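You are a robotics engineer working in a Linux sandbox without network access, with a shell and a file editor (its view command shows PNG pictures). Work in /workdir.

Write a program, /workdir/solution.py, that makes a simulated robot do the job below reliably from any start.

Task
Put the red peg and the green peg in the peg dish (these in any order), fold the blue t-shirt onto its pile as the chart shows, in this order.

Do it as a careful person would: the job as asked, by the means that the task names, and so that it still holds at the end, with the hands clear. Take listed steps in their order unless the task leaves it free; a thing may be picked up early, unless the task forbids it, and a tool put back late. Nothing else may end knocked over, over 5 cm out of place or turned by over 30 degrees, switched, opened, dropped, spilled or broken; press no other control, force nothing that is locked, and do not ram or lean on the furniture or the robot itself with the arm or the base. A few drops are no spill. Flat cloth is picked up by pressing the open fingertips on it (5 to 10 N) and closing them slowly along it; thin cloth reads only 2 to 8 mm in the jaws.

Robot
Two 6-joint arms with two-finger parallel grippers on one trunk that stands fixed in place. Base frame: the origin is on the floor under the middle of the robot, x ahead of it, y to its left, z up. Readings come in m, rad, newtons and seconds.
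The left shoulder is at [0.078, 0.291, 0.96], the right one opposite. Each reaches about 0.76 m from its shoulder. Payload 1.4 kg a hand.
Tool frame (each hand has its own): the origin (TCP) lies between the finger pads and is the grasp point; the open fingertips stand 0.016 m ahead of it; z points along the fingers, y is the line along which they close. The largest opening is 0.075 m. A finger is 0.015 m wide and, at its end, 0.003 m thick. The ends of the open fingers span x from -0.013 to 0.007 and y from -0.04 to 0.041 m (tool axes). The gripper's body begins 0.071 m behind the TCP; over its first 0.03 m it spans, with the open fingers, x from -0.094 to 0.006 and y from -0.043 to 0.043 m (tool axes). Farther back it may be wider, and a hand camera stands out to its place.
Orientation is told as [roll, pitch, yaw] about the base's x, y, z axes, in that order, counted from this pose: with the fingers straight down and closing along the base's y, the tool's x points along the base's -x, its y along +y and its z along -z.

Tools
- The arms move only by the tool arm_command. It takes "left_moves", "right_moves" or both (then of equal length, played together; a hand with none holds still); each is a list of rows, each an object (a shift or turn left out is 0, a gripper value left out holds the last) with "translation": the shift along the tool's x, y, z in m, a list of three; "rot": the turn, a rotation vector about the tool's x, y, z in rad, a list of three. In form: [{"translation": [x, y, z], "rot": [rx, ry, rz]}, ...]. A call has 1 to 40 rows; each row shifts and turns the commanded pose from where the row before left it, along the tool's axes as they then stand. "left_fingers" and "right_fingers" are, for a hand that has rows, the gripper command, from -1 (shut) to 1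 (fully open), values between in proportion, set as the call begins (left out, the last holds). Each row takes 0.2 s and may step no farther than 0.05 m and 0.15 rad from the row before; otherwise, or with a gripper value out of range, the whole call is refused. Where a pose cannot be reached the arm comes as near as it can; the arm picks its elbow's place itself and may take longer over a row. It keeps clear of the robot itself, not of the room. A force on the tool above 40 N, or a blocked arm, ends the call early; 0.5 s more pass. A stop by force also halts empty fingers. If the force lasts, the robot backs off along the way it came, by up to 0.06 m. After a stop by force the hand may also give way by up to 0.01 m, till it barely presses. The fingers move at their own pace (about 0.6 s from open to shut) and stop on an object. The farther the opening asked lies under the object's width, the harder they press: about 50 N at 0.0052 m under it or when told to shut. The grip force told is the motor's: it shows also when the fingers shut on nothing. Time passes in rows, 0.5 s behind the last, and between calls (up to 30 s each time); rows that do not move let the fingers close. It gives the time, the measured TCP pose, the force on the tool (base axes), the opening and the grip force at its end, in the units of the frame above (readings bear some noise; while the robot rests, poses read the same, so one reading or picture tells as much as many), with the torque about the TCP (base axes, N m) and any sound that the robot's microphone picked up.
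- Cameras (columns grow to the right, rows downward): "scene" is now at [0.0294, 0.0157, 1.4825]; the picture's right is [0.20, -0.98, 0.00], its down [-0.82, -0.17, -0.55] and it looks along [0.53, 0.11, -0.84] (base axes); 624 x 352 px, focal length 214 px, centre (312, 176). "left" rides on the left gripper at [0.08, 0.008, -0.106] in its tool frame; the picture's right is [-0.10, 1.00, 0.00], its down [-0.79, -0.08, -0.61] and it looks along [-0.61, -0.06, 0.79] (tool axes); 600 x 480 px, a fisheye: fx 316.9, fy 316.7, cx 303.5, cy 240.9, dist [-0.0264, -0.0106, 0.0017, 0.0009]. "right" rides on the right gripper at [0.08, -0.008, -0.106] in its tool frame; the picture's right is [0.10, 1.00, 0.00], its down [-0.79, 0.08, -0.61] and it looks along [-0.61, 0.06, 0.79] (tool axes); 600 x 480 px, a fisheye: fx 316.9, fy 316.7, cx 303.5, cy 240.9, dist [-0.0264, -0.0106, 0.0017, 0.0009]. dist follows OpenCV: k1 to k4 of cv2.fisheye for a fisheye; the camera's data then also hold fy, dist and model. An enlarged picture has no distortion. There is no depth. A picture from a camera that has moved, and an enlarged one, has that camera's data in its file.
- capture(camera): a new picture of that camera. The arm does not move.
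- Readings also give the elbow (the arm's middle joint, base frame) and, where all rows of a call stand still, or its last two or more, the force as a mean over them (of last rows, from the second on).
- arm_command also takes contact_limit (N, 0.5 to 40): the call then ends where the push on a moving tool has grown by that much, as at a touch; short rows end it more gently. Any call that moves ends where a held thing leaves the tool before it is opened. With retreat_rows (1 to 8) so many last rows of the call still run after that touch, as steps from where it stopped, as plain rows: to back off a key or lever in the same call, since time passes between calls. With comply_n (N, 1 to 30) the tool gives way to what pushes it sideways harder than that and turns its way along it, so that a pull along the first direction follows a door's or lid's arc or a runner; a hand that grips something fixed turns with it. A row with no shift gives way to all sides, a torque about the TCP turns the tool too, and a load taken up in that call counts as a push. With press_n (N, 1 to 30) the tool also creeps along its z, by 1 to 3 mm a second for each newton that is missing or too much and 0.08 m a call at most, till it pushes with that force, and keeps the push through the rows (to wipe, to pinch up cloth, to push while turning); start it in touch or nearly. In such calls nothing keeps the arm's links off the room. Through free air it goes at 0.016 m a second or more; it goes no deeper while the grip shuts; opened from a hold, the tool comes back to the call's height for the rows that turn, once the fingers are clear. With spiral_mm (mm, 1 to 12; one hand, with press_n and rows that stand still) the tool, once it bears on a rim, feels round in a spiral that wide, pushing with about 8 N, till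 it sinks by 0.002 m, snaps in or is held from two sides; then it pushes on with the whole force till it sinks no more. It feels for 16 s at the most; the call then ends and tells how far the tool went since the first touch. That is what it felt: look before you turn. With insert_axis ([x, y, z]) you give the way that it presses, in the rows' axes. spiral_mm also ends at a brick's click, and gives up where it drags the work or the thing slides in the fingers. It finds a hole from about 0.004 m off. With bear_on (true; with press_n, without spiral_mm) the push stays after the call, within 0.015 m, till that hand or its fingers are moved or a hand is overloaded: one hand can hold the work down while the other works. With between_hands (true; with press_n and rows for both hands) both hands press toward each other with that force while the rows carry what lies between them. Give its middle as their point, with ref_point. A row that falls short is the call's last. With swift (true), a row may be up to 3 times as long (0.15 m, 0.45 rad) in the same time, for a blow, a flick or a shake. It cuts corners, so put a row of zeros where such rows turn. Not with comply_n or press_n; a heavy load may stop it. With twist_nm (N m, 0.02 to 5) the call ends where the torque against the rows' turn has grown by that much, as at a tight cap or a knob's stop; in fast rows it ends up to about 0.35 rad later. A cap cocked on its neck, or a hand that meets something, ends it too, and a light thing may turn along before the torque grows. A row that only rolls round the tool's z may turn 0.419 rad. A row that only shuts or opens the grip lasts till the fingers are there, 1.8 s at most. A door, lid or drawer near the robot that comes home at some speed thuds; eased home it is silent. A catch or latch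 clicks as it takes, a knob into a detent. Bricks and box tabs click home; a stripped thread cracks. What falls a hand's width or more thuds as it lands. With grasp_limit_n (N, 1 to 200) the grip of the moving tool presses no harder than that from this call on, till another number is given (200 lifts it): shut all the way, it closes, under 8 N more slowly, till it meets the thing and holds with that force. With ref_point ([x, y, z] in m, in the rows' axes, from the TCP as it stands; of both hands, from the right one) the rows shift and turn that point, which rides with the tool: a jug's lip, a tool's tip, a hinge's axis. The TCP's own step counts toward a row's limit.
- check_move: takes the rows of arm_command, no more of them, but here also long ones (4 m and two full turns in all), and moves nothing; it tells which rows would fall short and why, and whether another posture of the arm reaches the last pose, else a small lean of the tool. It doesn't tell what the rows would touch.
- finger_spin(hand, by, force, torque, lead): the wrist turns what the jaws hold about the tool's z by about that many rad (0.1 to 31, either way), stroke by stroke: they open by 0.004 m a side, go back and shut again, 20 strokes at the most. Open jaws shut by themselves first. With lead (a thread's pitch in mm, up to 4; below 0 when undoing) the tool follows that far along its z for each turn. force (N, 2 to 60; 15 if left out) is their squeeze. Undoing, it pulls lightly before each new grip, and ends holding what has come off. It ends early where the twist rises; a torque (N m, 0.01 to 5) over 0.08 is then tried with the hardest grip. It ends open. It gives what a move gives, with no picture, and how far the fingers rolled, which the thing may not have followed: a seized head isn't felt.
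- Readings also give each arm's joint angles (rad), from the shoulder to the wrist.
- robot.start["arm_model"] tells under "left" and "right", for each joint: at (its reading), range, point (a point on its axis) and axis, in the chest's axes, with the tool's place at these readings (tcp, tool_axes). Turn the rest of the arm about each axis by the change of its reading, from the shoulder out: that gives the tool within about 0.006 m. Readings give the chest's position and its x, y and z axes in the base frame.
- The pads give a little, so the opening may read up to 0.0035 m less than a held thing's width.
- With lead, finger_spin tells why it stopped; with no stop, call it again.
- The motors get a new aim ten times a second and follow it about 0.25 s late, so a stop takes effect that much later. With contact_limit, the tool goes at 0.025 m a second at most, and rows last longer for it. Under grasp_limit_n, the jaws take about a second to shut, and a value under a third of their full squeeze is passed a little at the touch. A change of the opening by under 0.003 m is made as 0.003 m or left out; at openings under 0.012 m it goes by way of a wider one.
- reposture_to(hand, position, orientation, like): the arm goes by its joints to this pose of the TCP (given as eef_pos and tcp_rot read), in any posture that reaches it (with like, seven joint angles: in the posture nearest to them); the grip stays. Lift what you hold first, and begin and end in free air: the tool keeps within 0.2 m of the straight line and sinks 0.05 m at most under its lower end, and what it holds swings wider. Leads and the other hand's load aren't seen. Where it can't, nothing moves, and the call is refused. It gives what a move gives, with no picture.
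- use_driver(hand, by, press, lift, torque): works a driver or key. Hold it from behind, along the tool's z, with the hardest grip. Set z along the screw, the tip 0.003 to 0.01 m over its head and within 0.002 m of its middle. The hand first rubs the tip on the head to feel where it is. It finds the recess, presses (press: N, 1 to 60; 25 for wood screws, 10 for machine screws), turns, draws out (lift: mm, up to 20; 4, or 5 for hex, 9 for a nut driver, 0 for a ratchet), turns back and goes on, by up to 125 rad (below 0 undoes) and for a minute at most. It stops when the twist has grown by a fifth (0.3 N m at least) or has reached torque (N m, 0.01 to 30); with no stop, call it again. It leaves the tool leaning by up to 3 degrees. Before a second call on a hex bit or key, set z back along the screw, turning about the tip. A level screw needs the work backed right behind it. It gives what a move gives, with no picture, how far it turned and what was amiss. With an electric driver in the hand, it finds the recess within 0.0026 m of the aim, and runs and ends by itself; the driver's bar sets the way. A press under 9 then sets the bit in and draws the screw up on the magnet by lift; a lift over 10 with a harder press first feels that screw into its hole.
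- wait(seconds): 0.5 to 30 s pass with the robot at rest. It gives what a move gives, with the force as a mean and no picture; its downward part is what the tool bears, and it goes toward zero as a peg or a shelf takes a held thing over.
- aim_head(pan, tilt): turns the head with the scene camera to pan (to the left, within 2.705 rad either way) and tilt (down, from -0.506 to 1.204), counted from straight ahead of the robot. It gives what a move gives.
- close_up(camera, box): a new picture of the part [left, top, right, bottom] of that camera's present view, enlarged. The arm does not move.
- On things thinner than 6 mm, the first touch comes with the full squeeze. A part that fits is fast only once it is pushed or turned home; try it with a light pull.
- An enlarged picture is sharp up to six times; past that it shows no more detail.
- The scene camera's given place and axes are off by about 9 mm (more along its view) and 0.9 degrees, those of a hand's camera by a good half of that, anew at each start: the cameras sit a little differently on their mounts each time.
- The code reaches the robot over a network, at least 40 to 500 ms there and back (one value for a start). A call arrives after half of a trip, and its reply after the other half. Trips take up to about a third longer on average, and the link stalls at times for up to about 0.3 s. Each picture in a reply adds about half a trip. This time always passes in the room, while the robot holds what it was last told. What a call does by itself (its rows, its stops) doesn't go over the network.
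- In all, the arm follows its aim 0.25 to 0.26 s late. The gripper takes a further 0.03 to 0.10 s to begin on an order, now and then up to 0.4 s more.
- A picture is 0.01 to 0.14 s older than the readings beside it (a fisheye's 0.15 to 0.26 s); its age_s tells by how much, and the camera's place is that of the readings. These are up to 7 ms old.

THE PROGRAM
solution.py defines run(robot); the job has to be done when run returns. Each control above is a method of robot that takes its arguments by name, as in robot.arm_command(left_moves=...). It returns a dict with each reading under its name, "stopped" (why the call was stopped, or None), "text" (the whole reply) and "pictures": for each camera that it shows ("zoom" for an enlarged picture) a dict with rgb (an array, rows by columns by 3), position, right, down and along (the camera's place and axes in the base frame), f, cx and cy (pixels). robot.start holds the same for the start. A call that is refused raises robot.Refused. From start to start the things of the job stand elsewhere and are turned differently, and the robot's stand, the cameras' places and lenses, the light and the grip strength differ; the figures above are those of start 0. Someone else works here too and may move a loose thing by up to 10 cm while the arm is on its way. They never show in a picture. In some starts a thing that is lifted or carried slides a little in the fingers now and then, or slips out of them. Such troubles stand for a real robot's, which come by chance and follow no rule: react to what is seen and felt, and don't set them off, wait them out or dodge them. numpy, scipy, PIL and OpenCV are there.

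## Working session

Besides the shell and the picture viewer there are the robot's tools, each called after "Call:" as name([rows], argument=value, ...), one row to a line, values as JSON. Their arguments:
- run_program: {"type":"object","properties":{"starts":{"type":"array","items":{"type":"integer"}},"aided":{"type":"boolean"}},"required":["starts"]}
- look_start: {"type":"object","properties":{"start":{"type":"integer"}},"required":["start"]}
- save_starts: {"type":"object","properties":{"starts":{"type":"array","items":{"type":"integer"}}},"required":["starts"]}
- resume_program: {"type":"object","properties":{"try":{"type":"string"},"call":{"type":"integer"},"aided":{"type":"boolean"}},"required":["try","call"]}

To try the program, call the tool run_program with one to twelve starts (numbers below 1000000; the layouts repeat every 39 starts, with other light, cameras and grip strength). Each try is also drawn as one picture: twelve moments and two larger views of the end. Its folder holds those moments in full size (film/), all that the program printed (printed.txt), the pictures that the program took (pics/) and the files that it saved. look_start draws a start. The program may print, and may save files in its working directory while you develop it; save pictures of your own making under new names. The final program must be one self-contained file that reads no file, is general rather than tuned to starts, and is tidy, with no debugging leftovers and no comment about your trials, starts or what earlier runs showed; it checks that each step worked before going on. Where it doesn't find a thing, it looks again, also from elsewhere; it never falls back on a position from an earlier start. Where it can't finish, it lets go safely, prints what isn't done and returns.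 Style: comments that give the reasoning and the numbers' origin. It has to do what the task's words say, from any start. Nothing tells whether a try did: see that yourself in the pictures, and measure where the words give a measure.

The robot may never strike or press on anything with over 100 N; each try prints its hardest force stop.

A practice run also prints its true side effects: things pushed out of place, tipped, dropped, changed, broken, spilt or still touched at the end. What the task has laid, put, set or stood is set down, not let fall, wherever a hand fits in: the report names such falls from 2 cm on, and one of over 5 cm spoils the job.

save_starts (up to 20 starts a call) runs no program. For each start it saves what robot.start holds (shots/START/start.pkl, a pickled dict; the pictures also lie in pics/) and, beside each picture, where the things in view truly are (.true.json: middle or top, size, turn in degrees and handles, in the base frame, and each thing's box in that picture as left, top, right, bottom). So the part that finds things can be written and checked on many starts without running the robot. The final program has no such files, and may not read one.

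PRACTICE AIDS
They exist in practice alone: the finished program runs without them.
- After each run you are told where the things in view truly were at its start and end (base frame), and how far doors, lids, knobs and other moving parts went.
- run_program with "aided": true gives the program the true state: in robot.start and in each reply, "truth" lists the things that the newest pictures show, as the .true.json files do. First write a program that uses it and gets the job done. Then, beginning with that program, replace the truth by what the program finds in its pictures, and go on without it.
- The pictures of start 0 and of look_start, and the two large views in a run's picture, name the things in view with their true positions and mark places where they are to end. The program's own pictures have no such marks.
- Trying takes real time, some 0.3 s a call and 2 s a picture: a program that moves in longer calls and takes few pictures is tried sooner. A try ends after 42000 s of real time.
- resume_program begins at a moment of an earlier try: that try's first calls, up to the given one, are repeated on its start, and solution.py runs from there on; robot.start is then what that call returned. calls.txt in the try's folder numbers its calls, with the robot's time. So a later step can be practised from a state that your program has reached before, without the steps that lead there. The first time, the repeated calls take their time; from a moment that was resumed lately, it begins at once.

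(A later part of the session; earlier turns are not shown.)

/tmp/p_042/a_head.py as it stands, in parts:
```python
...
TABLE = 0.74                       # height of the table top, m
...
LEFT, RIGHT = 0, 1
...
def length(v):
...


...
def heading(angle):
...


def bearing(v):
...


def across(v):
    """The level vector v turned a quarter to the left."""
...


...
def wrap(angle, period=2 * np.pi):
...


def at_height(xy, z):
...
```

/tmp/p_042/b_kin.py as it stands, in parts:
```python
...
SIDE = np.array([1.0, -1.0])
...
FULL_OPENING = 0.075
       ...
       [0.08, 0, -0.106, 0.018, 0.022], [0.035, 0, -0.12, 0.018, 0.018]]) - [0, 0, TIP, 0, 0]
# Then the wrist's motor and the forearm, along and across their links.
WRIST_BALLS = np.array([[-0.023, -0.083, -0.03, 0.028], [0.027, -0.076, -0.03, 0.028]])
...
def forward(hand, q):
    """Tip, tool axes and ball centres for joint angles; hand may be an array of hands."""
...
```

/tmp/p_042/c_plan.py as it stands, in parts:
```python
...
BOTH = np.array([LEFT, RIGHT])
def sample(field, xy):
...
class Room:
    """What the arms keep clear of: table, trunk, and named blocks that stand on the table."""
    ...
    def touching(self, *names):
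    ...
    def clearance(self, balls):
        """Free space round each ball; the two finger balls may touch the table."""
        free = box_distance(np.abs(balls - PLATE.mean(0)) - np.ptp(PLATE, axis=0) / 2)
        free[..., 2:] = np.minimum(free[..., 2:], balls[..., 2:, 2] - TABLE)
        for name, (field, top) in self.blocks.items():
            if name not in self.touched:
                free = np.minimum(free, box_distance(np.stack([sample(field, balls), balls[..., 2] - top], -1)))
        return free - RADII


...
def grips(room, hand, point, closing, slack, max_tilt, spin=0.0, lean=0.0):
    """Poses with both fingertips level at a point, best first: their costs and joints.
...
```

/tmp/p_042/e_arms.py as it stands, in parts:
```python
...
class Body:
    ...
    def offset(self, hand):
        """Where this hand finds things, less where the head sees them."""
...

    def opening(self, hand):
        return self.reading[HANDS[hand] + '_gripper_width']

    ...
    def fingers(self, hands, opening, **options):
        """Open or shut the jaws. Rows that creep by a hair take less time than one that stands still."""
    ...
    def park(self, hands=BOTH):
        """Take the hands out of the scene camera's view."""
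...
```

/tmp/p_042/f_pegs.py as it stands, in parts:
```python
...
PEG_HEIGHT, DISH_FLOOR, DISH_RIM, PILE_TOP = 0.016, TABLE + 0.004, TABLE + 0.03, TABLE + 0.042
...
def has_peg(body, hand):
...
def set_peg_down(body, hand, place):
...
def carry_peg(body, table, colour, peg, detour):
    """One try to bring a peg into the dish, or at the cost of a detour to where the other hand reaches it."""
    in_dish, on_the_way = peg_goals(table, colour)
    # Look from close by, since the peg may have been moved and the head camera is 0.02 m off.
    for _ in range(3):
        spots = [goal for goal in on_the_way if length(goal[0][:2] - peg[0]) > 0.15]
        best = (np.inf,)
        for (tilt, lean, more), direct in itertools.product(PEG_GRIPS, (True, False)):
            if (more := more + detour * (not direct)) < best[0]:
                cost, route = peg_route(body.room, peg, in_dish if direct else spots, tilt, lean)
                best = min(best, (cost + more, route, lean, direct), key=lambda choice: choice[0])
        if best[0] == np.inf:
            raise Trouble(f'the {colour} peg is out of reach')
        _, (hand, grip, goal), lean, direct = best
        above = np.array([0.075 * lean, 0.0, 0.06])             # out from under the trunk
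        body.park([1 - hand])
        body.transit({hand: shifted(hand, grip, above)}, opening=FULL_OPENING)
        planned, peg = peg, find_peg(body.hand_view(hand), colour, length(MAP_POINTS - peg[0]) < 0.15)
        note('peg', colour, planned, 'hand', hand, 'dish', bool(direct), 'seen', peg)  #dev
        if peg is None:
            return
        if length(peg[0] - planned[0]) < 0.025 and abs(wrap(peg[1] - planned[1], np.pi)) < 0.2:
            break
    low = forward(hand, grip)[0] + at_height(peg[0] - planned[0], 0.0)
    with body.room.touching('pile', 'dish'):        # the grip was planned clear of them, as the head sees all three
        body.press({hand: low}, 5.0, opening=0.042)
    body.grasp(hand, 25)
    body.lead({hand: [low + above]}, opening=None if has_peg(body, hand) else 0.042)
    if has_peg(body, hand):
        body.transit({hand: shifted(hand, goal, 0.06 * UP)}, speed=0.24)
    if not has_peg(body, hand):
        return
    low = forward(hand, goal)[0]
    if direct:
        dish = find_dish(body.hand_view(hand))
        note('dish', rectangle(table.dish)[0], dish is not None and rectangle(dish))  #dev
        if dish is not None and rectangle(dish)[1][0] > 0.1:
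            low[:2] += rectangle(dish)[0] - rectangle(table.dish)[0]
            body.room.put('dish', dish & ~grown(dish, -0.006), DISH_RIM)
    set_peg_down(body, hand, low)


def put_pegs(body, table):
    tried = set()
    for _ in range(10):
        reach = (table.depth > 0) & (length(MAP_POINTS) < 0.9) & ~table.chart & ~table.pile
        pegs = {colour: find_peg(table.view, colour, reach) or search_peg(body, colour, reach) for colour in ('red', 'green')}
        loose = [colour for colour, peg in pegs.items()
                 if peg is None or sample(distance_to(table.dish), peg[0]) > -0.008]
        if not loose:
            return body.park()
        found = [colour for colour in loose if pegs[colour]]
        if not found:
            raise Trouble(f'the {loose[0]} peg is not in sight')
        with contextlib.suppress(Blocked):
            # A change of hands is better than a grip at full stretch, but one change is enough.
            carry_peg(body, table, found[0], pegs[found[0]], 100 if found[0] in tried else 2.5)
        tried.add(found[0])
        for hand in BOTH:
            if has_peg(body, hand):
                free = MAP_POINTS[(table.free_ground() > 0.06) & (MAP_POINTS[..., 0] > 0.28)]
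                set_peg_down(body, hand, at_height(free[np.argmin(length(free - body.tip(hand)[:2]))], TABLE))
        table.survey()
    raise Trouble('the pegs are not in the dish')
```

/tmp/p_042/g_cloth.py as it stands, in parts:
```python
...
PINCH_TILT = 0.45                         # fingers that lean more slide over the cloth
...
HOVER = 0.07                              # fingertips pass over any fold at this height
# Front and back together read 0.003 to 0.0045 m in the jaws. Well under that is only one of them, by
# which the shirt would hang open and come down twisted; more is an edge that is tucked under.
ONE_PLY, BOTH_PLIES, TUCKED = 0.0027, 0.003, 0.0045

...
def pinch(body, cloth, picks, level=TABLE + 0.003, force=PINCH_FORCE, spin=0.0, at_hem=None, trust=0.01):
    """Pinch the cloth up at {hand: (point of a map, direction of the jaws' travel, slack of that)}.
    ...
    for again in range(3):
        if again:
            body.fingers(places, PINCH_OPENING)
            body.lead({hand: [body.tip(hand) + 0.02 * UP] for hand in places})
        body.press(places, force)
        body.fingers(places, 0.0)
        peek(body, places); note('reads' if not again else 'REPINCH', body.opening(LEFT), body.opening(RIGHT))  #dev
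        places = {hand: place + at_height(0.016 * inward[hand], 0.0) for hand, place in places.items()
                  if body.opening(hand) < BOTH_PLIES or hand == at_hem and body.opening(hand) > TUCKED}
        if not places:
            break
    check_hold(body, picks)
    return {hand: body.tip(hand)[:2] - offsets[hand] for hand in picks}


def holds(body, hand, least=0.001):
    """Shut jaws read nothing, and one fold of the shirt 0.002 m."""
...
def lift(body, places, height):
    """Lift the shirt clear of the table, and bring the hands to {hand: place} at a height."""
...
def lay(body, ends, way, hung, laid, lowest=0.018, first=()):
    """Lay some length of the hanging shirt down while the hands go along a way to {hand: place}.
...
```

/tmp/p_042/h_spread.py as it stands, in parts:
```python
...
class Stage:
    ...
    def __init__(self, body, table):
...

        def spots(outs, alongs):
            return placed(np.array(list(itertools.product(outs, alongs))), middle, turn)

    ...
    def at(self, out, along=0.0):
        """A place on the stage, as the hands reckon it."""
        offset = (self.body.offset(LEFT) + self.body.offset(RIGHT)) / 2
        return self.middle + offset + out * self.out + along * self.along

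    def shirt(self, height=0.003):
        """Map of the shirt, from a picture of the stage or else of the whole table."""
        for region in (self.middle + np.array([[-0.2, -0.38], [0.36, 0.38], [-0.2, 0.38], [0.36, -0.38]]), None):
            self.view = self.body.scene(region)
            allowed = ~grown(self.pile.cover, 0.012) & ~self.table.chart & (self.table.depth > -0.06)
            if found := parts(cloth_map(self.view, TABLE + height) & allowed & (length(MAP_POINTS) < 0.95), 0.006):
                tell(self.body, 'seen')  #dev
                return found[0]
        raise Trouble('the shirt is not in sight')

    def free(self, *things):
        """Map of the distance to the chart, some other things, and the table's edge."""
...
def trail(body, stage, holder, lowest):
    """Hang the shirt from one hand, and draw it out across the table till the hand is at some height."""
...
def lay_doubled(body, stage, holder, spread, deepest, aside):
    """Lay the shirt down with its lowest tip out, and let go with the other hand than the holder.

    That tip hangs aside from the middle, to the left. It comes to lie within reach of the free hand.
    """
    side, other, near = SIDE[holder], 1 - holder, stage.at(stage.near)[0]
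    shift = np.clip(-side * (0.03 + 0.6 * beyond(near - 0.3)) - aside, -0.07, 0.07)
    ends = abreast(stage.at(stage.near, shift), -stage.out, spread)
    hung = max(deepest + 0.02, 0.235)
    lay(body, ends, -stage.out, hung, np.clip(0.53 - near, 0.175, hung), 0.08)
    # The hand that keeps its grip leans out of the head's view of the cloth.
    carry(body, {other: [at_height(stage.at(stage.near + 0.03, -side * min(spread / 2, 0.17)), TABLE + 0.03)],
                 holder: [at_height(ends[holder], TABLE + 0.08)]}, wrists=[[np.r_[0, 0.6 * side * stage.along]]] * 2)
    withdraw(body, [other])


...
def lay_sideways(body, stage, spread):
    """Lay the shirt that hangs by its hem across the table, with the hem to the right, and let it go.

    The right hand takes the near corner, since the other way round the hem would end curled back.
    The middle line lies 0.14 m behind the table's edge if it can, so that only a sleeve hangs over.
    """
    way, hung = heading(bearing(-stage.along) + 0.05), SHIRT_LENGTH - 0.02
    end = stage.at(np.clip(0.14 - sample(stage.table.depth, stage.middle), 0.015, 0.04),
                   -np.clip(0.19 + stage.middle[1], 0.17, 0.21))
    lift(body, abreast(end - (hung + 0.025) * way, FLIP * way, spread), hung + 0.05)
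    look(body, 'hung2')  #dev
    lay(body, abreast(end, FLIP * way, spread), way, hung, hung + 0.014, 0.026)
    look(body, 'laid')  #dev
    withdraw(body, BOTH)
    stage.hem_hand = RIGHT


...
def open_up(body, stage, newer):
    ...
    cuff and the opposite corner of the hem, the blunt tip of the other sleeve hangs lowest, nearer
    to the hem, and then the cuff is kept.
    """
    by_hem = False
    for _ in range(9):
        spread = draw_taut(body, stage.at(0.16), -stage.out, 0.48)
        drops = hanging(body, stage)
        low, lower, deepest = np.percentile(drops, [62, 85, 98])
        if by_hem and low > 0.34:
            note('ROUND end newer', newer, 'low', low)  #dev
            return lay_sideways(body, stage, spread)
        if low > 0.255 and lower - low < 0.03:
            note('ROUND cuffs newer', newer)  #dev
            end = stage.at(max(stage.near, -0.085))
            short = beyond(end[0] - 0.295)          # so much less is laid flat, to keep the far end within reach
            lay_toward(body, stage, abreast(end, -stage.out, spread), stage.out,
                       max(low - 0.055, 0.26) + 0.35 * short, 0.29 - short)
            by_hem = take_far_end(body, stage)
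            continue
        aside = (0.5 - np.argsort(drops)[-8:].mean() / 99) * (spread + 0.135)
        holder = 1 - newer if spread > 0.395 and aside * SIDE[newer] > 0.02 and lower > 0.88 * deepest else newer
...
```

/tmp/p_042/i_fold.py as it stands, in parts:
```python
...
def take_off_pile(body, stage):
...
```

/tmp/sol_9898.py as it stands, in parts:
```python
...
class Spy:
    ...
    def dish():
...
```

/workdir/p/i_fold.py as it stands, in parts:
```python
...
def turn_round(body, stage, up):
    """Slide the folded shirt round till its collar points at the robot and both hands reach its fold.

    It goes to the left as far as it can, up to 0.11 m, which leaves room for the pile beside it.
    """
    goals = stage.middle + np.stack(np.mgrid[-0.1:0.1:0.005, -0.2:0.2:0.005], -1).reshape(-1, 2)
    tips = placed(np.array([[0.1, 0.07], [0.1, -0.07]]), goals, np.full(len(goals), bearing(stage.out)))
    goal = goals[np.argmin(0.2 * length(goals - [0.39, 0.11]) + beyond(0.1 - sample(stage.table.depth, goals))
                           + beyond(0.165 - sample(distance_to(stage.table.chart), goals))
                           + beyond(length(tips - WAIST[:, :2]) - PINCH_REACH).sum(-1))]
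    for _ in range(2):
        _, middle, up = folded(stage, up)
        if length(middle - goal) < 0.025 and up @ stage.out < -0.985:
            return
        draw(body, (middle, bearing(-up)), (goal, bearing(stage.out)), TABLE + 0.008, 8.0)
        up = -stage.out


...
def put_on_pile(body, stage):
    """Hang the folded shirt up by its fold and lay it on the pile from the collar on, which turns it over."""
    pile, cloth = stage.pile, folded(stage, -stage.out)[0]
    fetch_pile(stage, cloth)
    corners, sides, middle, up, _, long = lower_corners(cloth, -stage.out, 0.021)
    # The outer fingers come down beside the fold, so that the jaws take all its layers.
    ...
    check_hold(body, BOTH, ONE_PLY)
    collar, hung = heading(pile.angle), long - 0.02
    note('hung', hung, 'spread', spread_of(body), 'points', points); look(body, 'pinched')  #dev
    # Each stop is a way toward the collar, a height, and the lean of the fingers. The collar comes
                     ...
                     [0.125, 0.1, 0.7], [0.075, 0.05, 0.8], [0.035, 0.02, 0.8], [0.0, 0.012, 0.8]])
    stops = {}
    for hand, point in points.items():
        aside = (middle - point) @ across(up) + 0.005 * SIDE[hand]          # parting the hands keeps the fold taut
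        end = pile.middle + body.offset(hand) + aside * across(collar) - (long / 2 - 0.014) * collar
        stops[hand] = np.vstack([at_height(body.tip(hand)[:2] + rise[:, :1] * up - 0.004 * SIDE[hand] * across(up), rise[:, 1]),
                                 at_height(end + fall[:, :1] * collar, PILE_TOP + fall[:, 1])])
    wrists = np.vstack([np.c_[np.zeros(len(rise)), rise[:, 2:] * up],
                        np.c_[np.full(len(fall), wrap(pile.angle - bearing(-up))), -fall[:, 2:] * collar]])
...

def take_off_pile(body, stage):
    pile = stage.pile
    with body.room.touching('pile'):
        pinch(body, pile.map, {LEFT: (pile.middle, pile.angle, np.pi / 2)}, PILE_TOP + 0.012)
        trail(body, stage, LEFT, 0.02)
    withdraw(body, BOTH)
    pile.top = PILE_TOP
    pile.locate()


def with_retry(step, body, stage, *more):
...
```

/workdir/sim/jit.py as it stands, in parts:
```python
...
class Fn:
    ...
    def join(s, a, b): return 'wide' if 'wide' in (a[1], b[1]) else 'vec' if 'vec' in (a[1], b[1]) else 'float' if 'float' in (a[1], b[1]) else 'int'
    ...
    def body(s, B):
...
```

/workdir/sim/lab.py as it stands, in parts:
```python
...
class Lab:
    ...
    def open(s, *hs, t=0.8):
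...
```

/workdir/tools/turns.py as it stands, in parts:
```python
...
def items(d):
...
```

```bash
cd /workdir; cat /tmp/sub.py; cat /tmp/rf.py; ls keep | tail -30; cat tools/dry.py | head -80
```

```text
def sub(f,a,b,n=1):
    f='/workdir/'+f
    s=open(f).read(); assert a in s,(f,a); open(f,'w').write(s.replace(a,b) if n==0 else s.replace(a,b,n))
import re,glob,sys,numpy as np
sys.path.insert(0,'/workdir/tools'); import prog
G=globals(); prog.use(G,'h')
num=lambda s:np.array([float(x) for x in re.findall(r'-?\d+\.?\d*',s)])
for d in sorted(glob.glob('keep/04[012]*')):
    if d.endswith(('207','149')): continue
    L=open(d+'/log.txt').read().split('\n')
    for i,l in enumerate(L):
        if '!!' in l and 'reposture' not in l:
            ctx=next(x for x in L[i::-1] if re.search(r'# (box|lie|far fold|ROUND|push|drag|peg|far end|package)',x))[5:22]
            t=next(x for x in L[i::-1] if re.match(r' *\d+ t=',x)).split()[1]; fault=next(x for x in L[i::-1] if 'fault' in x)[5:]
            hand=int('right hand' in l); rp=next((x for x in L[i:i+8] if 'reposture_to hand='+HANDS[hand] in x),None); s=''
            if rp:
                p=num(rp.split('position=')[1]); ax=Rotation.from_euler('xyz',p[3:6]).as_matrix()@DOWN; q=inverse(hand,p[:3]+TIP*ax[:,2],ax); b=forward(hand,q)[2]
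                fr=box_distance(np.abs(b-PLATE.mean(0))-np.ptp(PLATE,axis=0)/2)-RADII; k=np.argsort(fr)[:3]; s=f'p {p.round(2)} q {q.round(2)} balls {k} {fr[k].round(3)} at {b[k[0]].round(3)}'
            print(d[5:],t,ctx,'|',fault,'|',re.sub('hand out of reach, approached as far as the arm can:|the commanded.*|the arm would meet','',l)[9:95],s)
040_start127
040_start130
040_start131
040_start134
040_start138
040_start149
041_start160
041_start163
041_start164
041_start167
041_start171
041_start175
041_start176
041_start180
041_start181
041_start186
041_start192
041_start193
042_start195
042_start197
042_start207
042_start211
042_start213
042_start221
042_start222
042_start223
042_start226
042_start229
042_start230
042_start233
# kinematics only: the folding steps on ideal cloth maps
import sys,pickle,types; sys.path.insert(0,'/workdir/tools'); import prog, numpy as np
G={}; prog.use(G,'y'); globals().update({k:v for k,v in G.items() if not k.startswith('__')})
LOG=[]
def note(*a): LOG.append(a)
for k in ('look','tell','peek','slabs','on_pile'): G[k]=lambda *a,**k:None
G['note']=note; G['seen_shift']=lambda *a:np.zeros(2)
LAY=pickle.load(open('/workdir/sim/layouts.pkl','rb'))
class Dry(Body):
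    def __init__(s):
        s.room=Room(); s.aim=PARK.copy(); s.offsets=([np.zeros(2)],[np.zeros(2)]); s.pinched=[DOWN,DOWN]; s.w=[0.075,0.075]; s.paths=[]; s.reading={'stopped':None}
    def pose(s,h): return forward(h,s.aim[h])[:2]
    def joints(s): return s.aim.copy()
    def opening(s,h): return s.w[h] or 0.004
    def force(s,h): return np.array([0,0,6.0])
    def play(s,path,hands,speed=0,opening=None,**o):
        s.paths.append(np.array(path)); 
        for h in hands: s.aim[h]=path[-1][h]
        return True
    def fingers(s,hands,opening,**o):
        for h in hands: s.w[h]=opening
    def press(s,targets,force,opening=None):
        s.lead({h:p+np.outer([0.025,0.012,0],UP) for h,p in targets.items()})
    def slide(s,paths,*a):
        for h,p in paths.items(): s.aim[h]=p[-1]
        return {h:np.zeros(3) for h in paths}
    def hand_view(s,h): return None
    def scene(s,r=None): return None
def rect(m,a,size): return polygon(placed(CORNERS*size,np.array(m[:2],float),a))
class DBox(Box):
    def locate(s):
        s.map=s.cover=rect(s.middle,s.angle,s.size); s.body.room.put(s.name,s.map,s.top)
    def drag(s,cost):
        s.middle,s.angle=s.best_pose(cost); note('drag',s.middle,np.degrees(s.angle),float(cost(s.middle,s.angle))); s.locate()
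    def push(s,cost,free): s.drag(cost)
def world(n):
    L=LAY[n]; b=Dry(); t=types.SimpleNamespace(); a,d=L['front']; t.depth=MAP_POINTS@heading(a)-d; c=L['chart']
    t.chart=rect(np.array(c[:2])+0.05*heading(c[2]),c[2],np.array([0.12,0.42])); b.room.put('chart',t.chart,TABLE+0.27)
    t.dish=rect(L['dish'],L['dish'][2],DISH_SIZE); G['Box']=DBox
    G['find_pile']=lambda b,t:DBox(b,'pile',None,PILE_SIZE,PILE_TOP,np.array(L['pile'][:2]),wrap(L['pile'][2]+np.pi/2))
    st=Stage(b,t); st.view=types.SimpleNamespace(blue=0,light=0,on_level=lambda *a:(np.ones(MAP_SHAPE,bool),np.zeros(MAP_SHAPE))); st.shirt=lambda h=0:st.cloth; st.cloth=np.zeros(MAP_SHAPE,bool); st.clear(); return b,st
def shape(st,hem_hand,skew,pts,shift=0.0):
    out=heading(bearing(st.out)+skew); up=-SIDE[hem_hand]*across(out); o=st.at(shift+0.015,min(0.03,np.sqrt(0.56**2-(st.middle[0]-0.135)**2)-0.48)*SIDE[hem_hand])-0.197*up
    o=o+st.out*np.clip(sample(distance_to(st.table.chart),o+0.245*out+0.3*up)-0.05,-0.027,0)
    return polygon([o+a*out+b*up for a,b in pts])
HALF=[tuple(p) for p in PATTERN]+[(0,0.40),(-0.052,0.423),(-0.099,0.40),(-0.099,0)]
STRIP=[(0.08,0),(0.08,0.40),(0.052,0.423),(0,0.40),(-0.052,0.423),(-0.099,0.40),(-0.099,0)]
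PACK=[(0.085,0.205),(0.085,0.42),(-0.1,0.42),(-0.1,0.205)]
def step(b,f):
    LOG.clear(); b.aim=PARK.copy()
    b.refusal=''
    try: f(); r=''
    except Trouble as e: r=str(e)
    fl=[a[1] for a in LOG if 'fault' in a[0]]
    gp=[a[1] for a in LOG if a[0]=='pair gap']; hv=[(round(a[4]),round(a[6],2)) for a in LOG if a[0]=='hover']
    mg=min((arm_gaps(*np.moveaxis(forward(BOTH,p)[2],1,0)).min() for p in b.paths),default=0); b.last=list(b.paths); b.paths.clear()
    return ' '.join(f'{1000*x:.0f}' if x>0.009 else '.' for x in fl)+' gap '+' '.join(f'{1000*x:.0f}' for x in gp)+f' min {1000*mg:.0f} '+str(hv[-2:])+r
def run(n,hem,skew,which='tfhp'):
    skew=skew*SIDE[hem]
    b,st=world(n); G['hanging']=lambda *a:(0.3,0.3,True); out=[]
    lie=Lie(shape(st,hem,skew,HALF),st)
    if 't' in which: out.append(step(b,lambda:turn_over(b,st,lie)))
    st.cloth=lie.cloth
    if 'f' in which: out.append(step(b,lambda:fold_far_side(b,st)))
    st.cloth=shape(st,hem,skew,STRIP)
    if 'h' in which: out.append(step(b,lambda:fold_hem_up(b,st,lie)))
    st.cloth=shape(st,hem,skew,PACK)
    def drawn(body,start,goal,*a):
        r=draw(body,start,goal,*a); st.cloth=rect(goal[0],goal[1],np.array([0.215,0.19])); return r
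    G['draw']=drawn
    if 'r' in which: out.append(step(b,lambda:turn_round(b,st,lie.up))); out.append(str([np.round(a[-1],2).tolist() for a in LOG if a[0] in('drag hand','package')][:2]))
    if 'p' in which: out.append(step(b,lambda:put_on_pile(b,st))); out.append(str([np.round(np.hstack([x for x in a[1:] if not isinstance(x,str)]),2).tolist() for a in LOG if a[0] in('drag','shapes')]))
    run.last=b
    return f'{n} x {st.middle[0]:.2f} y {st.middle[1]:.2f} a {bearing(st.out):.1f} hem {hem} skew {skew}: '+' | '.join(out)
if __name__=='__main__':
    from multiprocessing import Pool
    jobs=[(int(n),h,s,sys.argv[1]) for n in sys.argv[3:] for h in (0,1) for s in eval(sys.argv[2])]
    for r in Pool(2).starmap(run,jobs): print(r)
```

```bash
cd /workdir; cat > /tmp/ed1.py <<'EOF'
import sys; sys.path.insert(0,'/tmp'); from sub import sub
H,G,I,F,E,A='p/h_spread.py','p/g_cloth.py','p/i_fold.py','p/f_pegs.py','p/e_arms.py','p/a_head.py'
# 1
sub(H,"FLIP * way","-way",0)
# 2
sub(H,"""        if by_hem and low > 0.34:
""","""        level = low > 0.255 and lower - low < 0.03
        if low > 0.34 and (by_hem or level and spread < 0.33):
""")
sub(H,"        if low > 0.255 and lower - low < 0.03:\n","        if level:\n")
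# 3
sub(H,"    hung = max(deepest + 0.02, 0.235)\n","    hung = max(0.8 * deepest + 0.055, 0.235)        # a tip that curls away from the head seems up to 0.07 m lower\n")
# 4
sub(G,"ONE_PLY, BOTH_PLIES, TUCKED = 0.0027, 0.003, 0.0045","ONE_PLY, TUCKED = 0.0028, 0.0045")
sub(G,"# Front and back together read 0.003 to 0.0045 m in the jaws. Well under that is only one of them, by","# Front and back together read 0.0029 to 0.0045 m in the jaws. Less is only one of them, by")
sub(G,"if body.opening(hand) < BOTH_PLIES or hand","if not holds(body, hand, ONE_PLY) or hand")
# 5
sub(I,"""    collar, hung = heading(pile.angle), long - 0.02
""","""    # The arms' readings turn what they hand from pinch to pile by 0.04 rad to the right.
    collar, hung = heading(pile.angle + 0.04), long - 0.02
""")
sub(I,"""    stops = {}
    for hand, point in points.items():
        aside = (middle - point) @ across(up) + 0.005 * SIDE[hand]          # parting the hands keeps the fold taut
        end = pile.middle + body.offset(hand) + aside * across(collar) - (long / 2 - 0.014) * collar
        stops[hand] = np.vstack([at_height(body.tip(hand)[:2] + rise[:, :1] * up - 0.004 * SIDE[hand] * across(up), rise[:, 1]),
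                                 at_height(end + fall[:, :1] * collar, PILE_TOP + fall[:, 1])])
""","""    tips, stops = np.array([body.tip(hand)[:2] for hand in BOTH]), {}
    for hand, tip in enumerate(tips):
        # Turning over mirrors the grips: the one that is farther from the fold ends farther toward the collar.
        grip, parting = tip - tips.mean(0), 0.005 * SIDE[hand]              # parting keeps the fold taut
        aside = (middle - (points[LEFT] + points[RIGHT]) / 2 - grip) @ across(up) + parting
        end = pile.middle + body.mean_offset() + aside * across(collar) + (0.014 + grip @ up - long / 2) * collar
        stops[hand] = np.vstack([at_height(tip + rise[:, :1] * up - 0.8 * parting * across(up), rise[:, 1]),
                                 at_height(end + fall[:, :1] * collar, PILE_TOP + fall[:, 1])])
""")
sub(E,"""    def opening(self, hand):
""","""    def mean_offset(self):
        return (self.offset(LEFT) + self.offset(RIGHT)) / 2

    def opening(self, hand):
""")
sub(H,"""        offset = (self.body.offset(LEFT) + self.body.offset(RIGHT)) / 2
        return self.middle + offset + out * self.out + along * self.along
""","""        return self.middle + self.body.mean_offset() + out * self.out + along * self.along
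""")
# 6
sub(I,"""def take_off_pile(body, stage):
    pile = stage.pile
    with body.room.touching('pile'):
        pinch(body, pile.map, {LEFT: (pile.middle, pile.angle, np.pi / 2)}, PILE_TOP + 0.012)
        trail(body, stage, LEFT, 0.02)
""",'''def take_off_pile(body, stage):
    """Lift the shirt off the pile by its middle, and set it down where the stage is most open."""
    pile, spots = stage.pile, stage.spots()
    spot = spots[np.argmax(sample(stage.free(pile.map, stage.dish.map), spots) - 0.3 * length(spots - stage.middle))]
    with body.room.touching('pile'):
        pinch(body, pile.map, {LEFT: (pile.middle, pile.angle, np.pi / 2)}, PILE_TOP + 0.012)
        lift(body, {LEFT: pile.middle}, 0.35)
        lift(body, {LEFT: spot - 0.05 * stage.along}, 0.45)
    lay(body, {LEFT: spot + 0.05 * stage.along}, stage.along, 0.28, 0.1, 0.035)
''')
sub(I,"    goals = stage.middle + np.stack(np.mgrid[-0.1:0.1:0.005, -0.2:0.2:0.005], -1).reshape(-1, 2)\n","    goals = stage.spots()\n")
sub(H,"""    def shirt(self, height=0.003):
""",'''    def spots(self):
        """The places that are considered for the folded shirt."""
        return self.middle + np.stack(np.mgrid[-0.1:0.1:0.005, -0.2:0.2:0.005], -1).reshape(-1, 2)

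    def shirt(self, height=0.003):
''')
sub(H,"""        def spots(outs, alongs):
""","""        def grid(outs, alongs):
""")
s=open('/workdir/'+H).read().replace("spots([","grid([");open('/workdir/'+H,'w').write(s)
# 7
sub(F,'''    """One try to bring a peg into the dish, or at the cost of a detour to where the other hand reaches it."""
''','''    """One try to bring a peg into the dish, or at the cost of a detour to where the other hand reaches it.

    Returns whether it has been laid down for the other hand.
    """
''')
sub(F,"""        if peg is None:
            return
""","""        if peg is None:
            return False
""")
sub(F,"""    if not has_peg(body, hand):
        return
""","""    if not has_peg(body, hand):
        return False
""")
sub(F,"""    set_peg_down(body, hand, low)

""","""    set_peg_down(body, hand, low)
    return not direct

""")
sub(F,"    tried = set()\n","    passed_on = set()\n")
sub(F,"""            carry_peg(body, table, found[0], pegs[found[0]], 100 if found[0] in tried else 2.5)
        tried.add(found[0])
""","""            if carry_peg(body, table, found[0], pegs[found[0]], 100 if found[0] in passed_on else 2.5):
                passed_on ^= {found[0]}
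""")
sub(F,"""        if not loose:
            return body.park()
""","""        if not loose:
            for hand in BOTH:
                body.fingers([hand], FULL_OPENING, grasp_limit_n=200)       # cloth needs the full squeeze
            return body.park()
""")
EOF
python /tmp/ed1.py; python /tmp/rf.py
```

```text
040_start117 t=405.2 lie: misfit 0.011 | transit fault 0.0 | left  row 8 (row 8: the arm can't take that pose from this posture; short by 0.023 m a p [ 0.61  0.18  0.85 -0.05  0.22  1.75] q [0.09 1.3  0.32 1.41 1.38 1.85] balls [17 18 19] [0.158 0.216 0.276] at [0.333 0.276 1.03 ]
040_start123 t=33.6 peg green (array( | press fault 0.001 | stopped in row 4 (right hand): the force on the tool passed its limit at 40 N (the rea 
040_start127 t=141.0 ROUND side newer  | lead fault 0.0011 | stopped in row 10 (right hand): the arm was blocked;  
041_start164 t=356.7 ROUND end newer 1 | lead fault 0.0297 | left  row 12 (row 12:  the robot's body; short by 0.019 m and 0.122 rad) p [ 0.27 -0.17  0.79 -0.21 -0.12  0.9 ] q [1.14 0.94 1.24 0.83 1.77 2.02] balls [13 14  5] [0.007 0.031 0.042] at [ 0.199 -0.233  0.879]
041_start164 t=356.7 ROUND end newer 1 | lead fault 0.0297 | right  row 12 (row 12:  the other arm; short by 0.011 m and 0.052 rad) p [ 0.52 -0.17  0.79  0.35 -0.02  0.37] q [ 0.18  1.28  0.59  1.31  1.23 -0.2 ] balls [17 18 13] [0.158 0.207 0.26 ] at [ 0.329 -0.251  1.035]
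041_start164 t=356.7 ROUND end newer 1 | lead fault 0.0297 | the left forearm leant on something, up to 10 N p [ 0.27 -0.17  0.79 -0.21 -0.12  0.9 ] q [1.14 0.94 1.24 0.83 1.77 2.02] balls [13 14  5] [0.007 0.031 0.042] at [ 0.199 -0.233  0.879]
041_start164 t=356.7 ROUND end newer 1 | lead fault 0.0297 | stopped in row 12 (right hand): the arm was blocked (upper arm on the other arm);  p [ 0.52 -0.17  0.79  0.35 -0.02  0.37] q [ 0.18  1.28  0.59  1.31  1.23 -0.2 ] balls [17 18 13] [0.158 0.207 0.26 ] at [ 0.329 -0.251  1.035]
041_start167 t=297.5 box [ 0.374 -0.03 | press fault 0.006 | left  row 8 (row 8:  the robot's body; short by 0.009 m and 0.017 rad) p [ 0.3  -0.22  0.77 -0.   -0.47 -0.46] q [1.18 1.28 0.65 0.85 1.87 0.66] balls [13 14 12] [0.016 0.034 0.062] at [ 0.196 -0.171  0.827]
041_start167 t=301.5 box [ 0.374 -0.03 | press fault 0.006 | left  row 6 (row 6:  the robot's body; short by 0.008 m and 0.017 rad) p [ 0.3  -0.22  0.77  0.   -0.46 -0.47] q [1.18 1.28 0.64 0.85 1.87 0.66] balls [13 14 12] [0.016 0.035 0.062] at [ 0.196 -0.17   0.827]
041_start167 t=305.4 box [ 0.374 -0.03 | press fault 0.006 | left  row 5 (row 5:  the robot's body; short by 0.008 m and 0.017 rad) p [ 0.3  -0.22  0.77  0.01 -0.46 -0.47] q [1.18 1.29 0.63 0.87 1.87 0.65] balls [13 14 12] [0.015 0.034 0.062] at [ 0.196 -0.169  0.828]
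041_start167 t=319.9 box [ 0.374 -0.03 | lead fault 0.0066 | left  row 17 (row 17:  the robot's body; short by 0.006 m and 0.07 rad) 
041_start175 t=120.0 ROUND end newer 0 | lead fault 0.014 | left  row 7 (row 7:  the other arm; short by 0.022 m and 0.052 rad) p [ 0.23 -0.02  0.99 -0.01 -0.3  -0.73] q [1.08 0.26 1.47 1.13 1.66 0.34] balls [0 1 2] [0.085 0.097 0.115] at [ 0.233 -0.024  0.992]
041_start175 t=279.8 push pile side 3  | transit fault 0.0 | right  row 10 (row 10: joint 4 at its end (1 is at the shoulder); short by 0.012 m and p [ 0.38 -0.    0.87 -0.01  0.17  1.42] q [ 0.84  1.09  0.67  1.52  1.67 -0.58] balls [17 18  5] [0.14  0.16  0.166] at [ 0.23  -0.112  1.083]
041_start175 t=281.7 push pile side 3  | transit fault 0.0 | right  row 1 (row 1: joint 4 at its end (1 is at the shoulder); short by 0.003 m and 0 p [ 0.38 -0.    0.87 -0.01  0.17  1.43] q [ 0.84  1.09  0.67  1.52  1.67 -0.58] balls [17 18  5] [0.139 0.159 0.164] at [ 0.229 -0.111  1.082]
041_start175 t=283.4 push pile side 3  | transit fault 0.0 | right  row 1 (row 1: joint 4 at its end (1 is at the shoulder); short by 0.003 m and 0 p [ 0.38 -0.    0.86 -0.    0.18  1.43] q [ 0.84  1.1   0.66  1.53  1.67 -0.58] balls [17 18  5] [0.138 0.158 0.164] at [ 0.23 -0.11  1.08]
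041_start186 t=141.8 ROUND end newer 0 | lead fault 0.0028 | stopped in row 13 (left hand): the force on the tool passed its limit at 40 N (the rea 
042_start213 t=232.8 box [ 0.352 -0.00 | press fault 0.0111 | left  row 3 (row 3:  the robot's body; short by 0.003 m and 0.017 rad) p [ 0.28 -0.21  0.77 -0.02 -0.48 -0.67] q [1.19 1.06 1.09 0.55 1.79 0.47] balls [13 14  9] [0.01  0.021 0.043] at [ 0.187 -0.133  0.828]
042_start213 t=235.7 box [ 0.352 -0.00 | press fault 0.0111 | left  row 2 (row 2:  the robot's body; short by 0.007 m and 0.017 rad) p [ 0.28 -0.21  0.77 -0.02 -0.48 -0.67] q [1.19 1.05 1.09 0.56 1.78 0.47] balls [13 14  9] [0.009 0.021 0.043] at [ 0.187 -0.132  0.829]
042_start213 t=238.5 box [ 0.352 -0.00 | press fault 0.0111 | left  row 2 (row 2:  the robot's body; short by 0.007 m and 0.017 rad) p [ 0.28 -0.21  0.77 -0.02 -0.48 -0.67] q [1.19 1.06 1.09 0.56 1.78 0.47] balls [13 14  9] [0.009 0.021 0.043] at [ 0.187 -0.133  0.829]
042_start213 t=249.3 box [ 0.352 -0.00 | lead fault 0.0068 | left  row 1 (row 1:  the robot's body; short by 0.008 m and 0.07 rad) p [ 0.28 -0.21  0.77 -0.03 -0.5  -0.66] q [1.19 1.04 1.13 0.52 1.79 0.47] balls [13 14  9] [0.01  0.021 0.043] at [ 0.187 -0.132  0.828]
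042_start229 t=218.0 box [ 0.401 -0.01 | press fault 0.0026 | left  row 8 (row 8:  the robot's body; short by 0.005 m and 0.017 rad) p [ 0.31 -0.21  0.76  0.01 -0.47 -0.4 ] q [1.16 1.24 0.75 0.81 1.89 0.71] balls [13 14 12] [0.021 0.039 0.066] at [ 0.2   -0.165  0.824]
042_start229 t=227.8 box [ 0.401 -0.01 | lead fault 0.0108 | left  row 18 (row 18:  the robot's body; short by 0.021 m and 0.07 rad) p [ 0.31  0.13  0.8   0.19 -0.75 -0.46] q [ 0.77  0.14  2.71 -0.39  1.96  0.24] balls [14 13 12] [0.014 0.019 0.024] at [0.206 0.159 0.859]
042_start229 t=228.6 box [ 0.401 -0.01 | lead fault 0.0108 | stopped (left hand): the arm was blocked (hand on the other arm);  
042_start233 t=175.2 box [ 0.386 -0.03 | press fault 0.0103 | left  row 5 (row 5:  the robot's body; short by 0.009 m and 0.017 rad) p [ 0.3  -0.21  0.77 -0.01 -0.47 -0.48] q [1.18 1.15 0.91 0.71 1.86 0.64] balls [13 14 12] [0.013 0.029 0.056] at [ 0.191 -0.153  0.827]
042_start233 t=177.9 box [ 0.386 -0.03 | press fault 0.0103 | left  row 3 (row 3:  the robot's body; short by 0.009 m and 0.017 rad) p [ 0.3  -0.21  0.77 -0.01 -0.47 -0.48] q [1.17 1.15 0.91 0.7  1.86 0.63] balls [13 14 12] [0.014 0.029 0.057] at [ 0.191 -0.153  0.827]
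042_start233 t=181.2 box [ 0.386 -0.03 | press fault 0.0103 | left  row 3 (row 3:  the robot's body; short by 0.006 m and 0.017 rad) p [ 0.3  -0.21  0.77 -0.   -0.46 -0.49] q [1.17 1.15 0.91 0.72 1.86 0.63] balls [13 14 12] [0.013 0.029 0.057] at [ 0.191 -0.152  0.828]
```

```bash
cd /workdir; cat > /tmp/ed2.py <<'EOF'
import sys; sys.path.insert(0,'/tmp'); from sub import sub
sub('p/f_pegs.py',"passed_on ^= {found[0]}","passed_on.add(found[0])")
sub('p/c_plan.py',"""        free[..., 2:] = np.minimum(""","""        free[..., CAMERA_BALLS] -= 0.012              # check_move keeps the camera's corners that much farther off
        free[..., 2:] = np.minimum(""")
sub('p/b_kin.py',"# Then the wrist's motor","CAMERA_BALLS = [13, 14]\n# Then the wrist's motor")
EOF
python /tmp/ed2.py; cat > /tmp/nc.py <<'EOF'
import sys; sys.path.insert(0,'/workdir/tools'); import prog, numpy as np
G=globals(); prog.use(G,'h')
room=Room()
up=heading(np.pi/2+0.07*-1*-1*0)
for up_b in (np.pi/2-0.07,np.pi/2+0.07):
  for side in (1,-1):
    print('up',round(up_b,2),'side',side)
    for x in (0.26,0.28,0.30,0.32):
        row=[]
        for y in (-0.16,-0.18,-0.2,-0.22):
            c,q=grips(room,LEFT,np.array([x,y,TABLE+0.003]),up_b-0.6*side,0.4,PINCH_TILT)
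            if len(c):
                t,a,b=forward(LEFT,q[0]); row.append(f'{c[0]:5.2f} fr {1000*room.clearance(b)[2:].min():3.0f} tilt {np.arccos(-a[2,2]):.2f} cl {np.degrees(wrap(bearing(a[:,1])-up_b,np.pi)):4.0f} roll {q[0][5]:5.2f}')
            else: row.append(' '*38)
        print(x,' | '.join(row))
EOF
python /tmp/nc.py; grep -h -A6 "# box" keep/042_start233/log.txt | grep -E "box|hover|pair" | head; grep -h -E "# (box|hover)" keep/042_start2{11,13,26,29,33}/log.txt | grep -A2 "# box" | cut -c1-170
```

```text
up 1.5 side 1
0.26  1.31 fr   9 tilt 0.15 cl  -57 roll  0.09 |  1.79 fr  11 tilt 0.45 cl  -57 roll  0.10 |  1.79 fr  11 tilt 0.45 cl  -57 roll  0.12 |  1.79 fr  11 tilt 0.45 cl  -57 roll  0.13
0.28  0.46 fr  24 tilt 0.15 cl  -54 roll  0.11 |  0.67 fr  21 tilt 0.23 cl  -54 roll  0.12 |  0.86 fr  24 tilt 0.30 cl  -57 roll  0.08 |  1.06 fr  24 tilt 0.38 cl  -57 roll  0.10
0.3  0.30 fr  26 tilt 0.23 cl  -44 roll  0.24 |  0.48 fr  23 tilt 0.30 cl  -44 roll  0.26 |  0.71 fr  23 tilt 0.30 cl  -44 roll  0.28 |  0.90 fr  27 tilt 0.38 cl  -47 roll  0.23
0.32  0.21 fr  34 tilt 0.22 cl  -34 roll  0.38 |  0.37 fr  30 tilt 0.30 cl  -34 roll  0.40 |  0.57 fr  28 tilt 0.38 cl  -34 roll  0.41 |  0.82 fr  28 tilt 0.45 cl  -34 roll  0.43
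up 1.5 side -1
0.26  0.54 fr  22 tilt 0.30 cl   38 roll  1.55 |  0.54 fr  22 tilt 0.30 cl   38 roll  1.58 |  0.55 fr  24 tilt 0.30 cl   41 roll  1.66 |  0.80 fr  21 tilt 0.22 cl   51 roll  1.88
0.28  0.22 fr  23 tilt 0.15 cl   34 roll  1.52 |  0.27 fr  27 tilt 0.15 cl   41 roll  1.65 |  0.57 fr  31 tilt 0.15 cl   51 roll  1.85 |  1.00 fr  26 tilt 0.30 cl   54 roll  1.89
0.3  0.14 fr  29 tilt 0.00 cl   38 roll  1.59 |  0.42 fr  31 tilt 0.15 cl   47 roll  1.74 |  0.82 fr  28 tilt 0.23 cl   54 roll  1.86 |  1.30 fr  26 tilt 0.30 cl   57 roll  1.92
0.32  0.33 fr  32 tilt 0.07 cl   47 roll  1.71 |  0.73 fr  28 tilt 0.22 cl   54 roll  1.80 |  1.13 fr  26 tilt 0.30 cl   57 roll  1.87 |  4.01 fr  16 tilt 0.53 cl   57 roll  1.86
up 1.64 side 1
0.26                                        |                                        |                                        |                                       
0.28  0.78 fr  13 tilt 0.15 cl  -54 roll  0.24 |  1.01 fr  14 tilt 0.22 cl  -57 roll  0.21 |  1.28 fr  12 tilt 0.30 cl  -57 roll  0.22 |  1.45 fr  12 tilt 0.37 cl  -57 roll  0.24
0.3  0.46 fr  24 tilt 0.23 cl  -51 roll  0.27 |  0.70 fr  21 tilt 0.30 cl  -51 roll  0.29 |  0.93 fr  25 tilt 0.37 cl  -54 roll  0.25 |  1.12 fr  25 tilt 0.38 cl  -54 roll  0.26
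0.32  0.22 fr  26 tilt 0.22 cl  -34 roll  0.51 |  0.38 fr  24 tilt 0.30 cl  -38 roll  0.48 |  0.61 fr  26 tilt 0.38 cl  -41 roll  0.44 |  0.86 fr  26 tilt 0.45 cl  -41 roll  0.45
up 1.64 side -1
0.26  0.49 fr  24 tilt 0.30 cl   34 roll  1.64 |  0.50 fr  24 tilt 0.30 cl   34 roll  1.67 |  0.50 fr  24 tilt 0.30 cl   34 roll  1.69 |  0.58 fr  26 tilt 0.30 cl   41 roll  1.83
0.28  0.21 fr  23 tilt 0.08 cl   38 roll  1.74 |  0.21 fr  23 tilt 0.07 cl   38 roll  1.76 |  0.40 fr  28 tilt 0.22 cl   41 roll  1.80 |  0.74 fr  28 tilt 0.22 cl   47 roll  1.94
0.3  0.14 fr  33 tilt 0.00 cl   34 roll  1.68 |  0.28 fr  32 tilt 0.07 cl   44 roll  1.85 |  0.61 fr  28 tilt 0.23 cl   47 roll  1.89 |  1.01 fr  26 tilt 0.30 cl   51 roll  1.95
0.32  0.21 fr  32 tilt 0.07 cl   41 roll  1.73 |  0.46 fr  31 tilt 0.15 cl   47 roll  1.85 |  0.88 fr  28 tilt 0.23 cl   51 roll  1.91 |  1.40 fr  23 tilt 0.38 cl   54 roll  1.97
   # box [ 0.386 -0.035] 84.0412 size 0.1701 0.4176 fill 0.9957 widths [0.155 0.164 0.17  0.172 0.18 ]
   # pair gap 0.0268 cost 1.7256
   # box [0.397 0.104] 177.1352 size 0.1884 0.2215 fill 0.9875 widths [0.173 0.184 0.188 0.195 0.183]
   # pair gap 0.0235 cost 1.698
   # box [ 0.391 -0.043] 82.9526 size 0.1801 0.4264 fill 0.9948 widths [0.164 0.173 0.176 0.183 0.196]
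   # hover 0 [ 0.298 -0.226] closing 35.479 tilt 0.45
   # hover 1 [ 0.436 -0.252] closing 127.1522 tilt 0.0
   # box [0.392 0.093] 174.8434 size 0.1845 0.2199 fill 0.9966 widths [0.178 0.179 0.182 0.19  0.192]
   # hover 0 [0.5   0.153] closing -6.1388 tilt 0.45
   # hover 1 [0.486 0.014] closing 174.8434 tilt 0.45
--
   # box [ 0.352 -0.007] 87.6509 size 0.1788 0.4171 fill 0.995 widths [0.179 0.183 0.182 0.176 0.167]
   # hover 0 [ 0.271 -0.194] closing 53.2734 tilt 0.45
   # hover 1 [ 0.417 -0.201] closing 122.0283 tilt 0.0
--
   # box [ 0.39  -0.033] 85.359 size 0.1708 0.421 fill 0.9992 widths [0.165 0.17  0.172 0.169 0.172]
   # hover 0 [ 0.307 -0.22 ] closing 60.8037 tilt 0.45
   # hover 1 [ 0.446 -0.234] closing 129.5586 tilt 0.15
--
   # box [ 0.401 -0.019] 88.453 size 0.1722 0.4157 fill 0.9977 widths [0.173 0.173 0.169 0.169 0.17 ]
   # hover 0 [ 0.33 -0.21] closing 67.1717 tilt 0.45
   # hover 1 [ 0.47  -0.211] closing 135.9267 tilt 0.225
--
   # box [ 0.386 -0.035] 84.0412 size 0.1701 0.4176 fill 0.9957 widths [0.155 0.164 0.17  0.172 0.18 ]
   # hover 0 [ 0.295 -0.221] closing 62.7599 tilt 0.45
   # hover 1 [ 0.431 -0.235] closing 131.5149 tilt 0.075
   # box [0.397 0.104] 177.1352 size 0.1884 0.2215 fill 0.9875 widths [0.173 0.184 0.188 0.195 0.183]
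   # hover 0 [0.505 0.168] closing -1.8826 tilt 0.3
   # hover 1 [0.495 0.029] closing 178.1174 tilt 0.45
```

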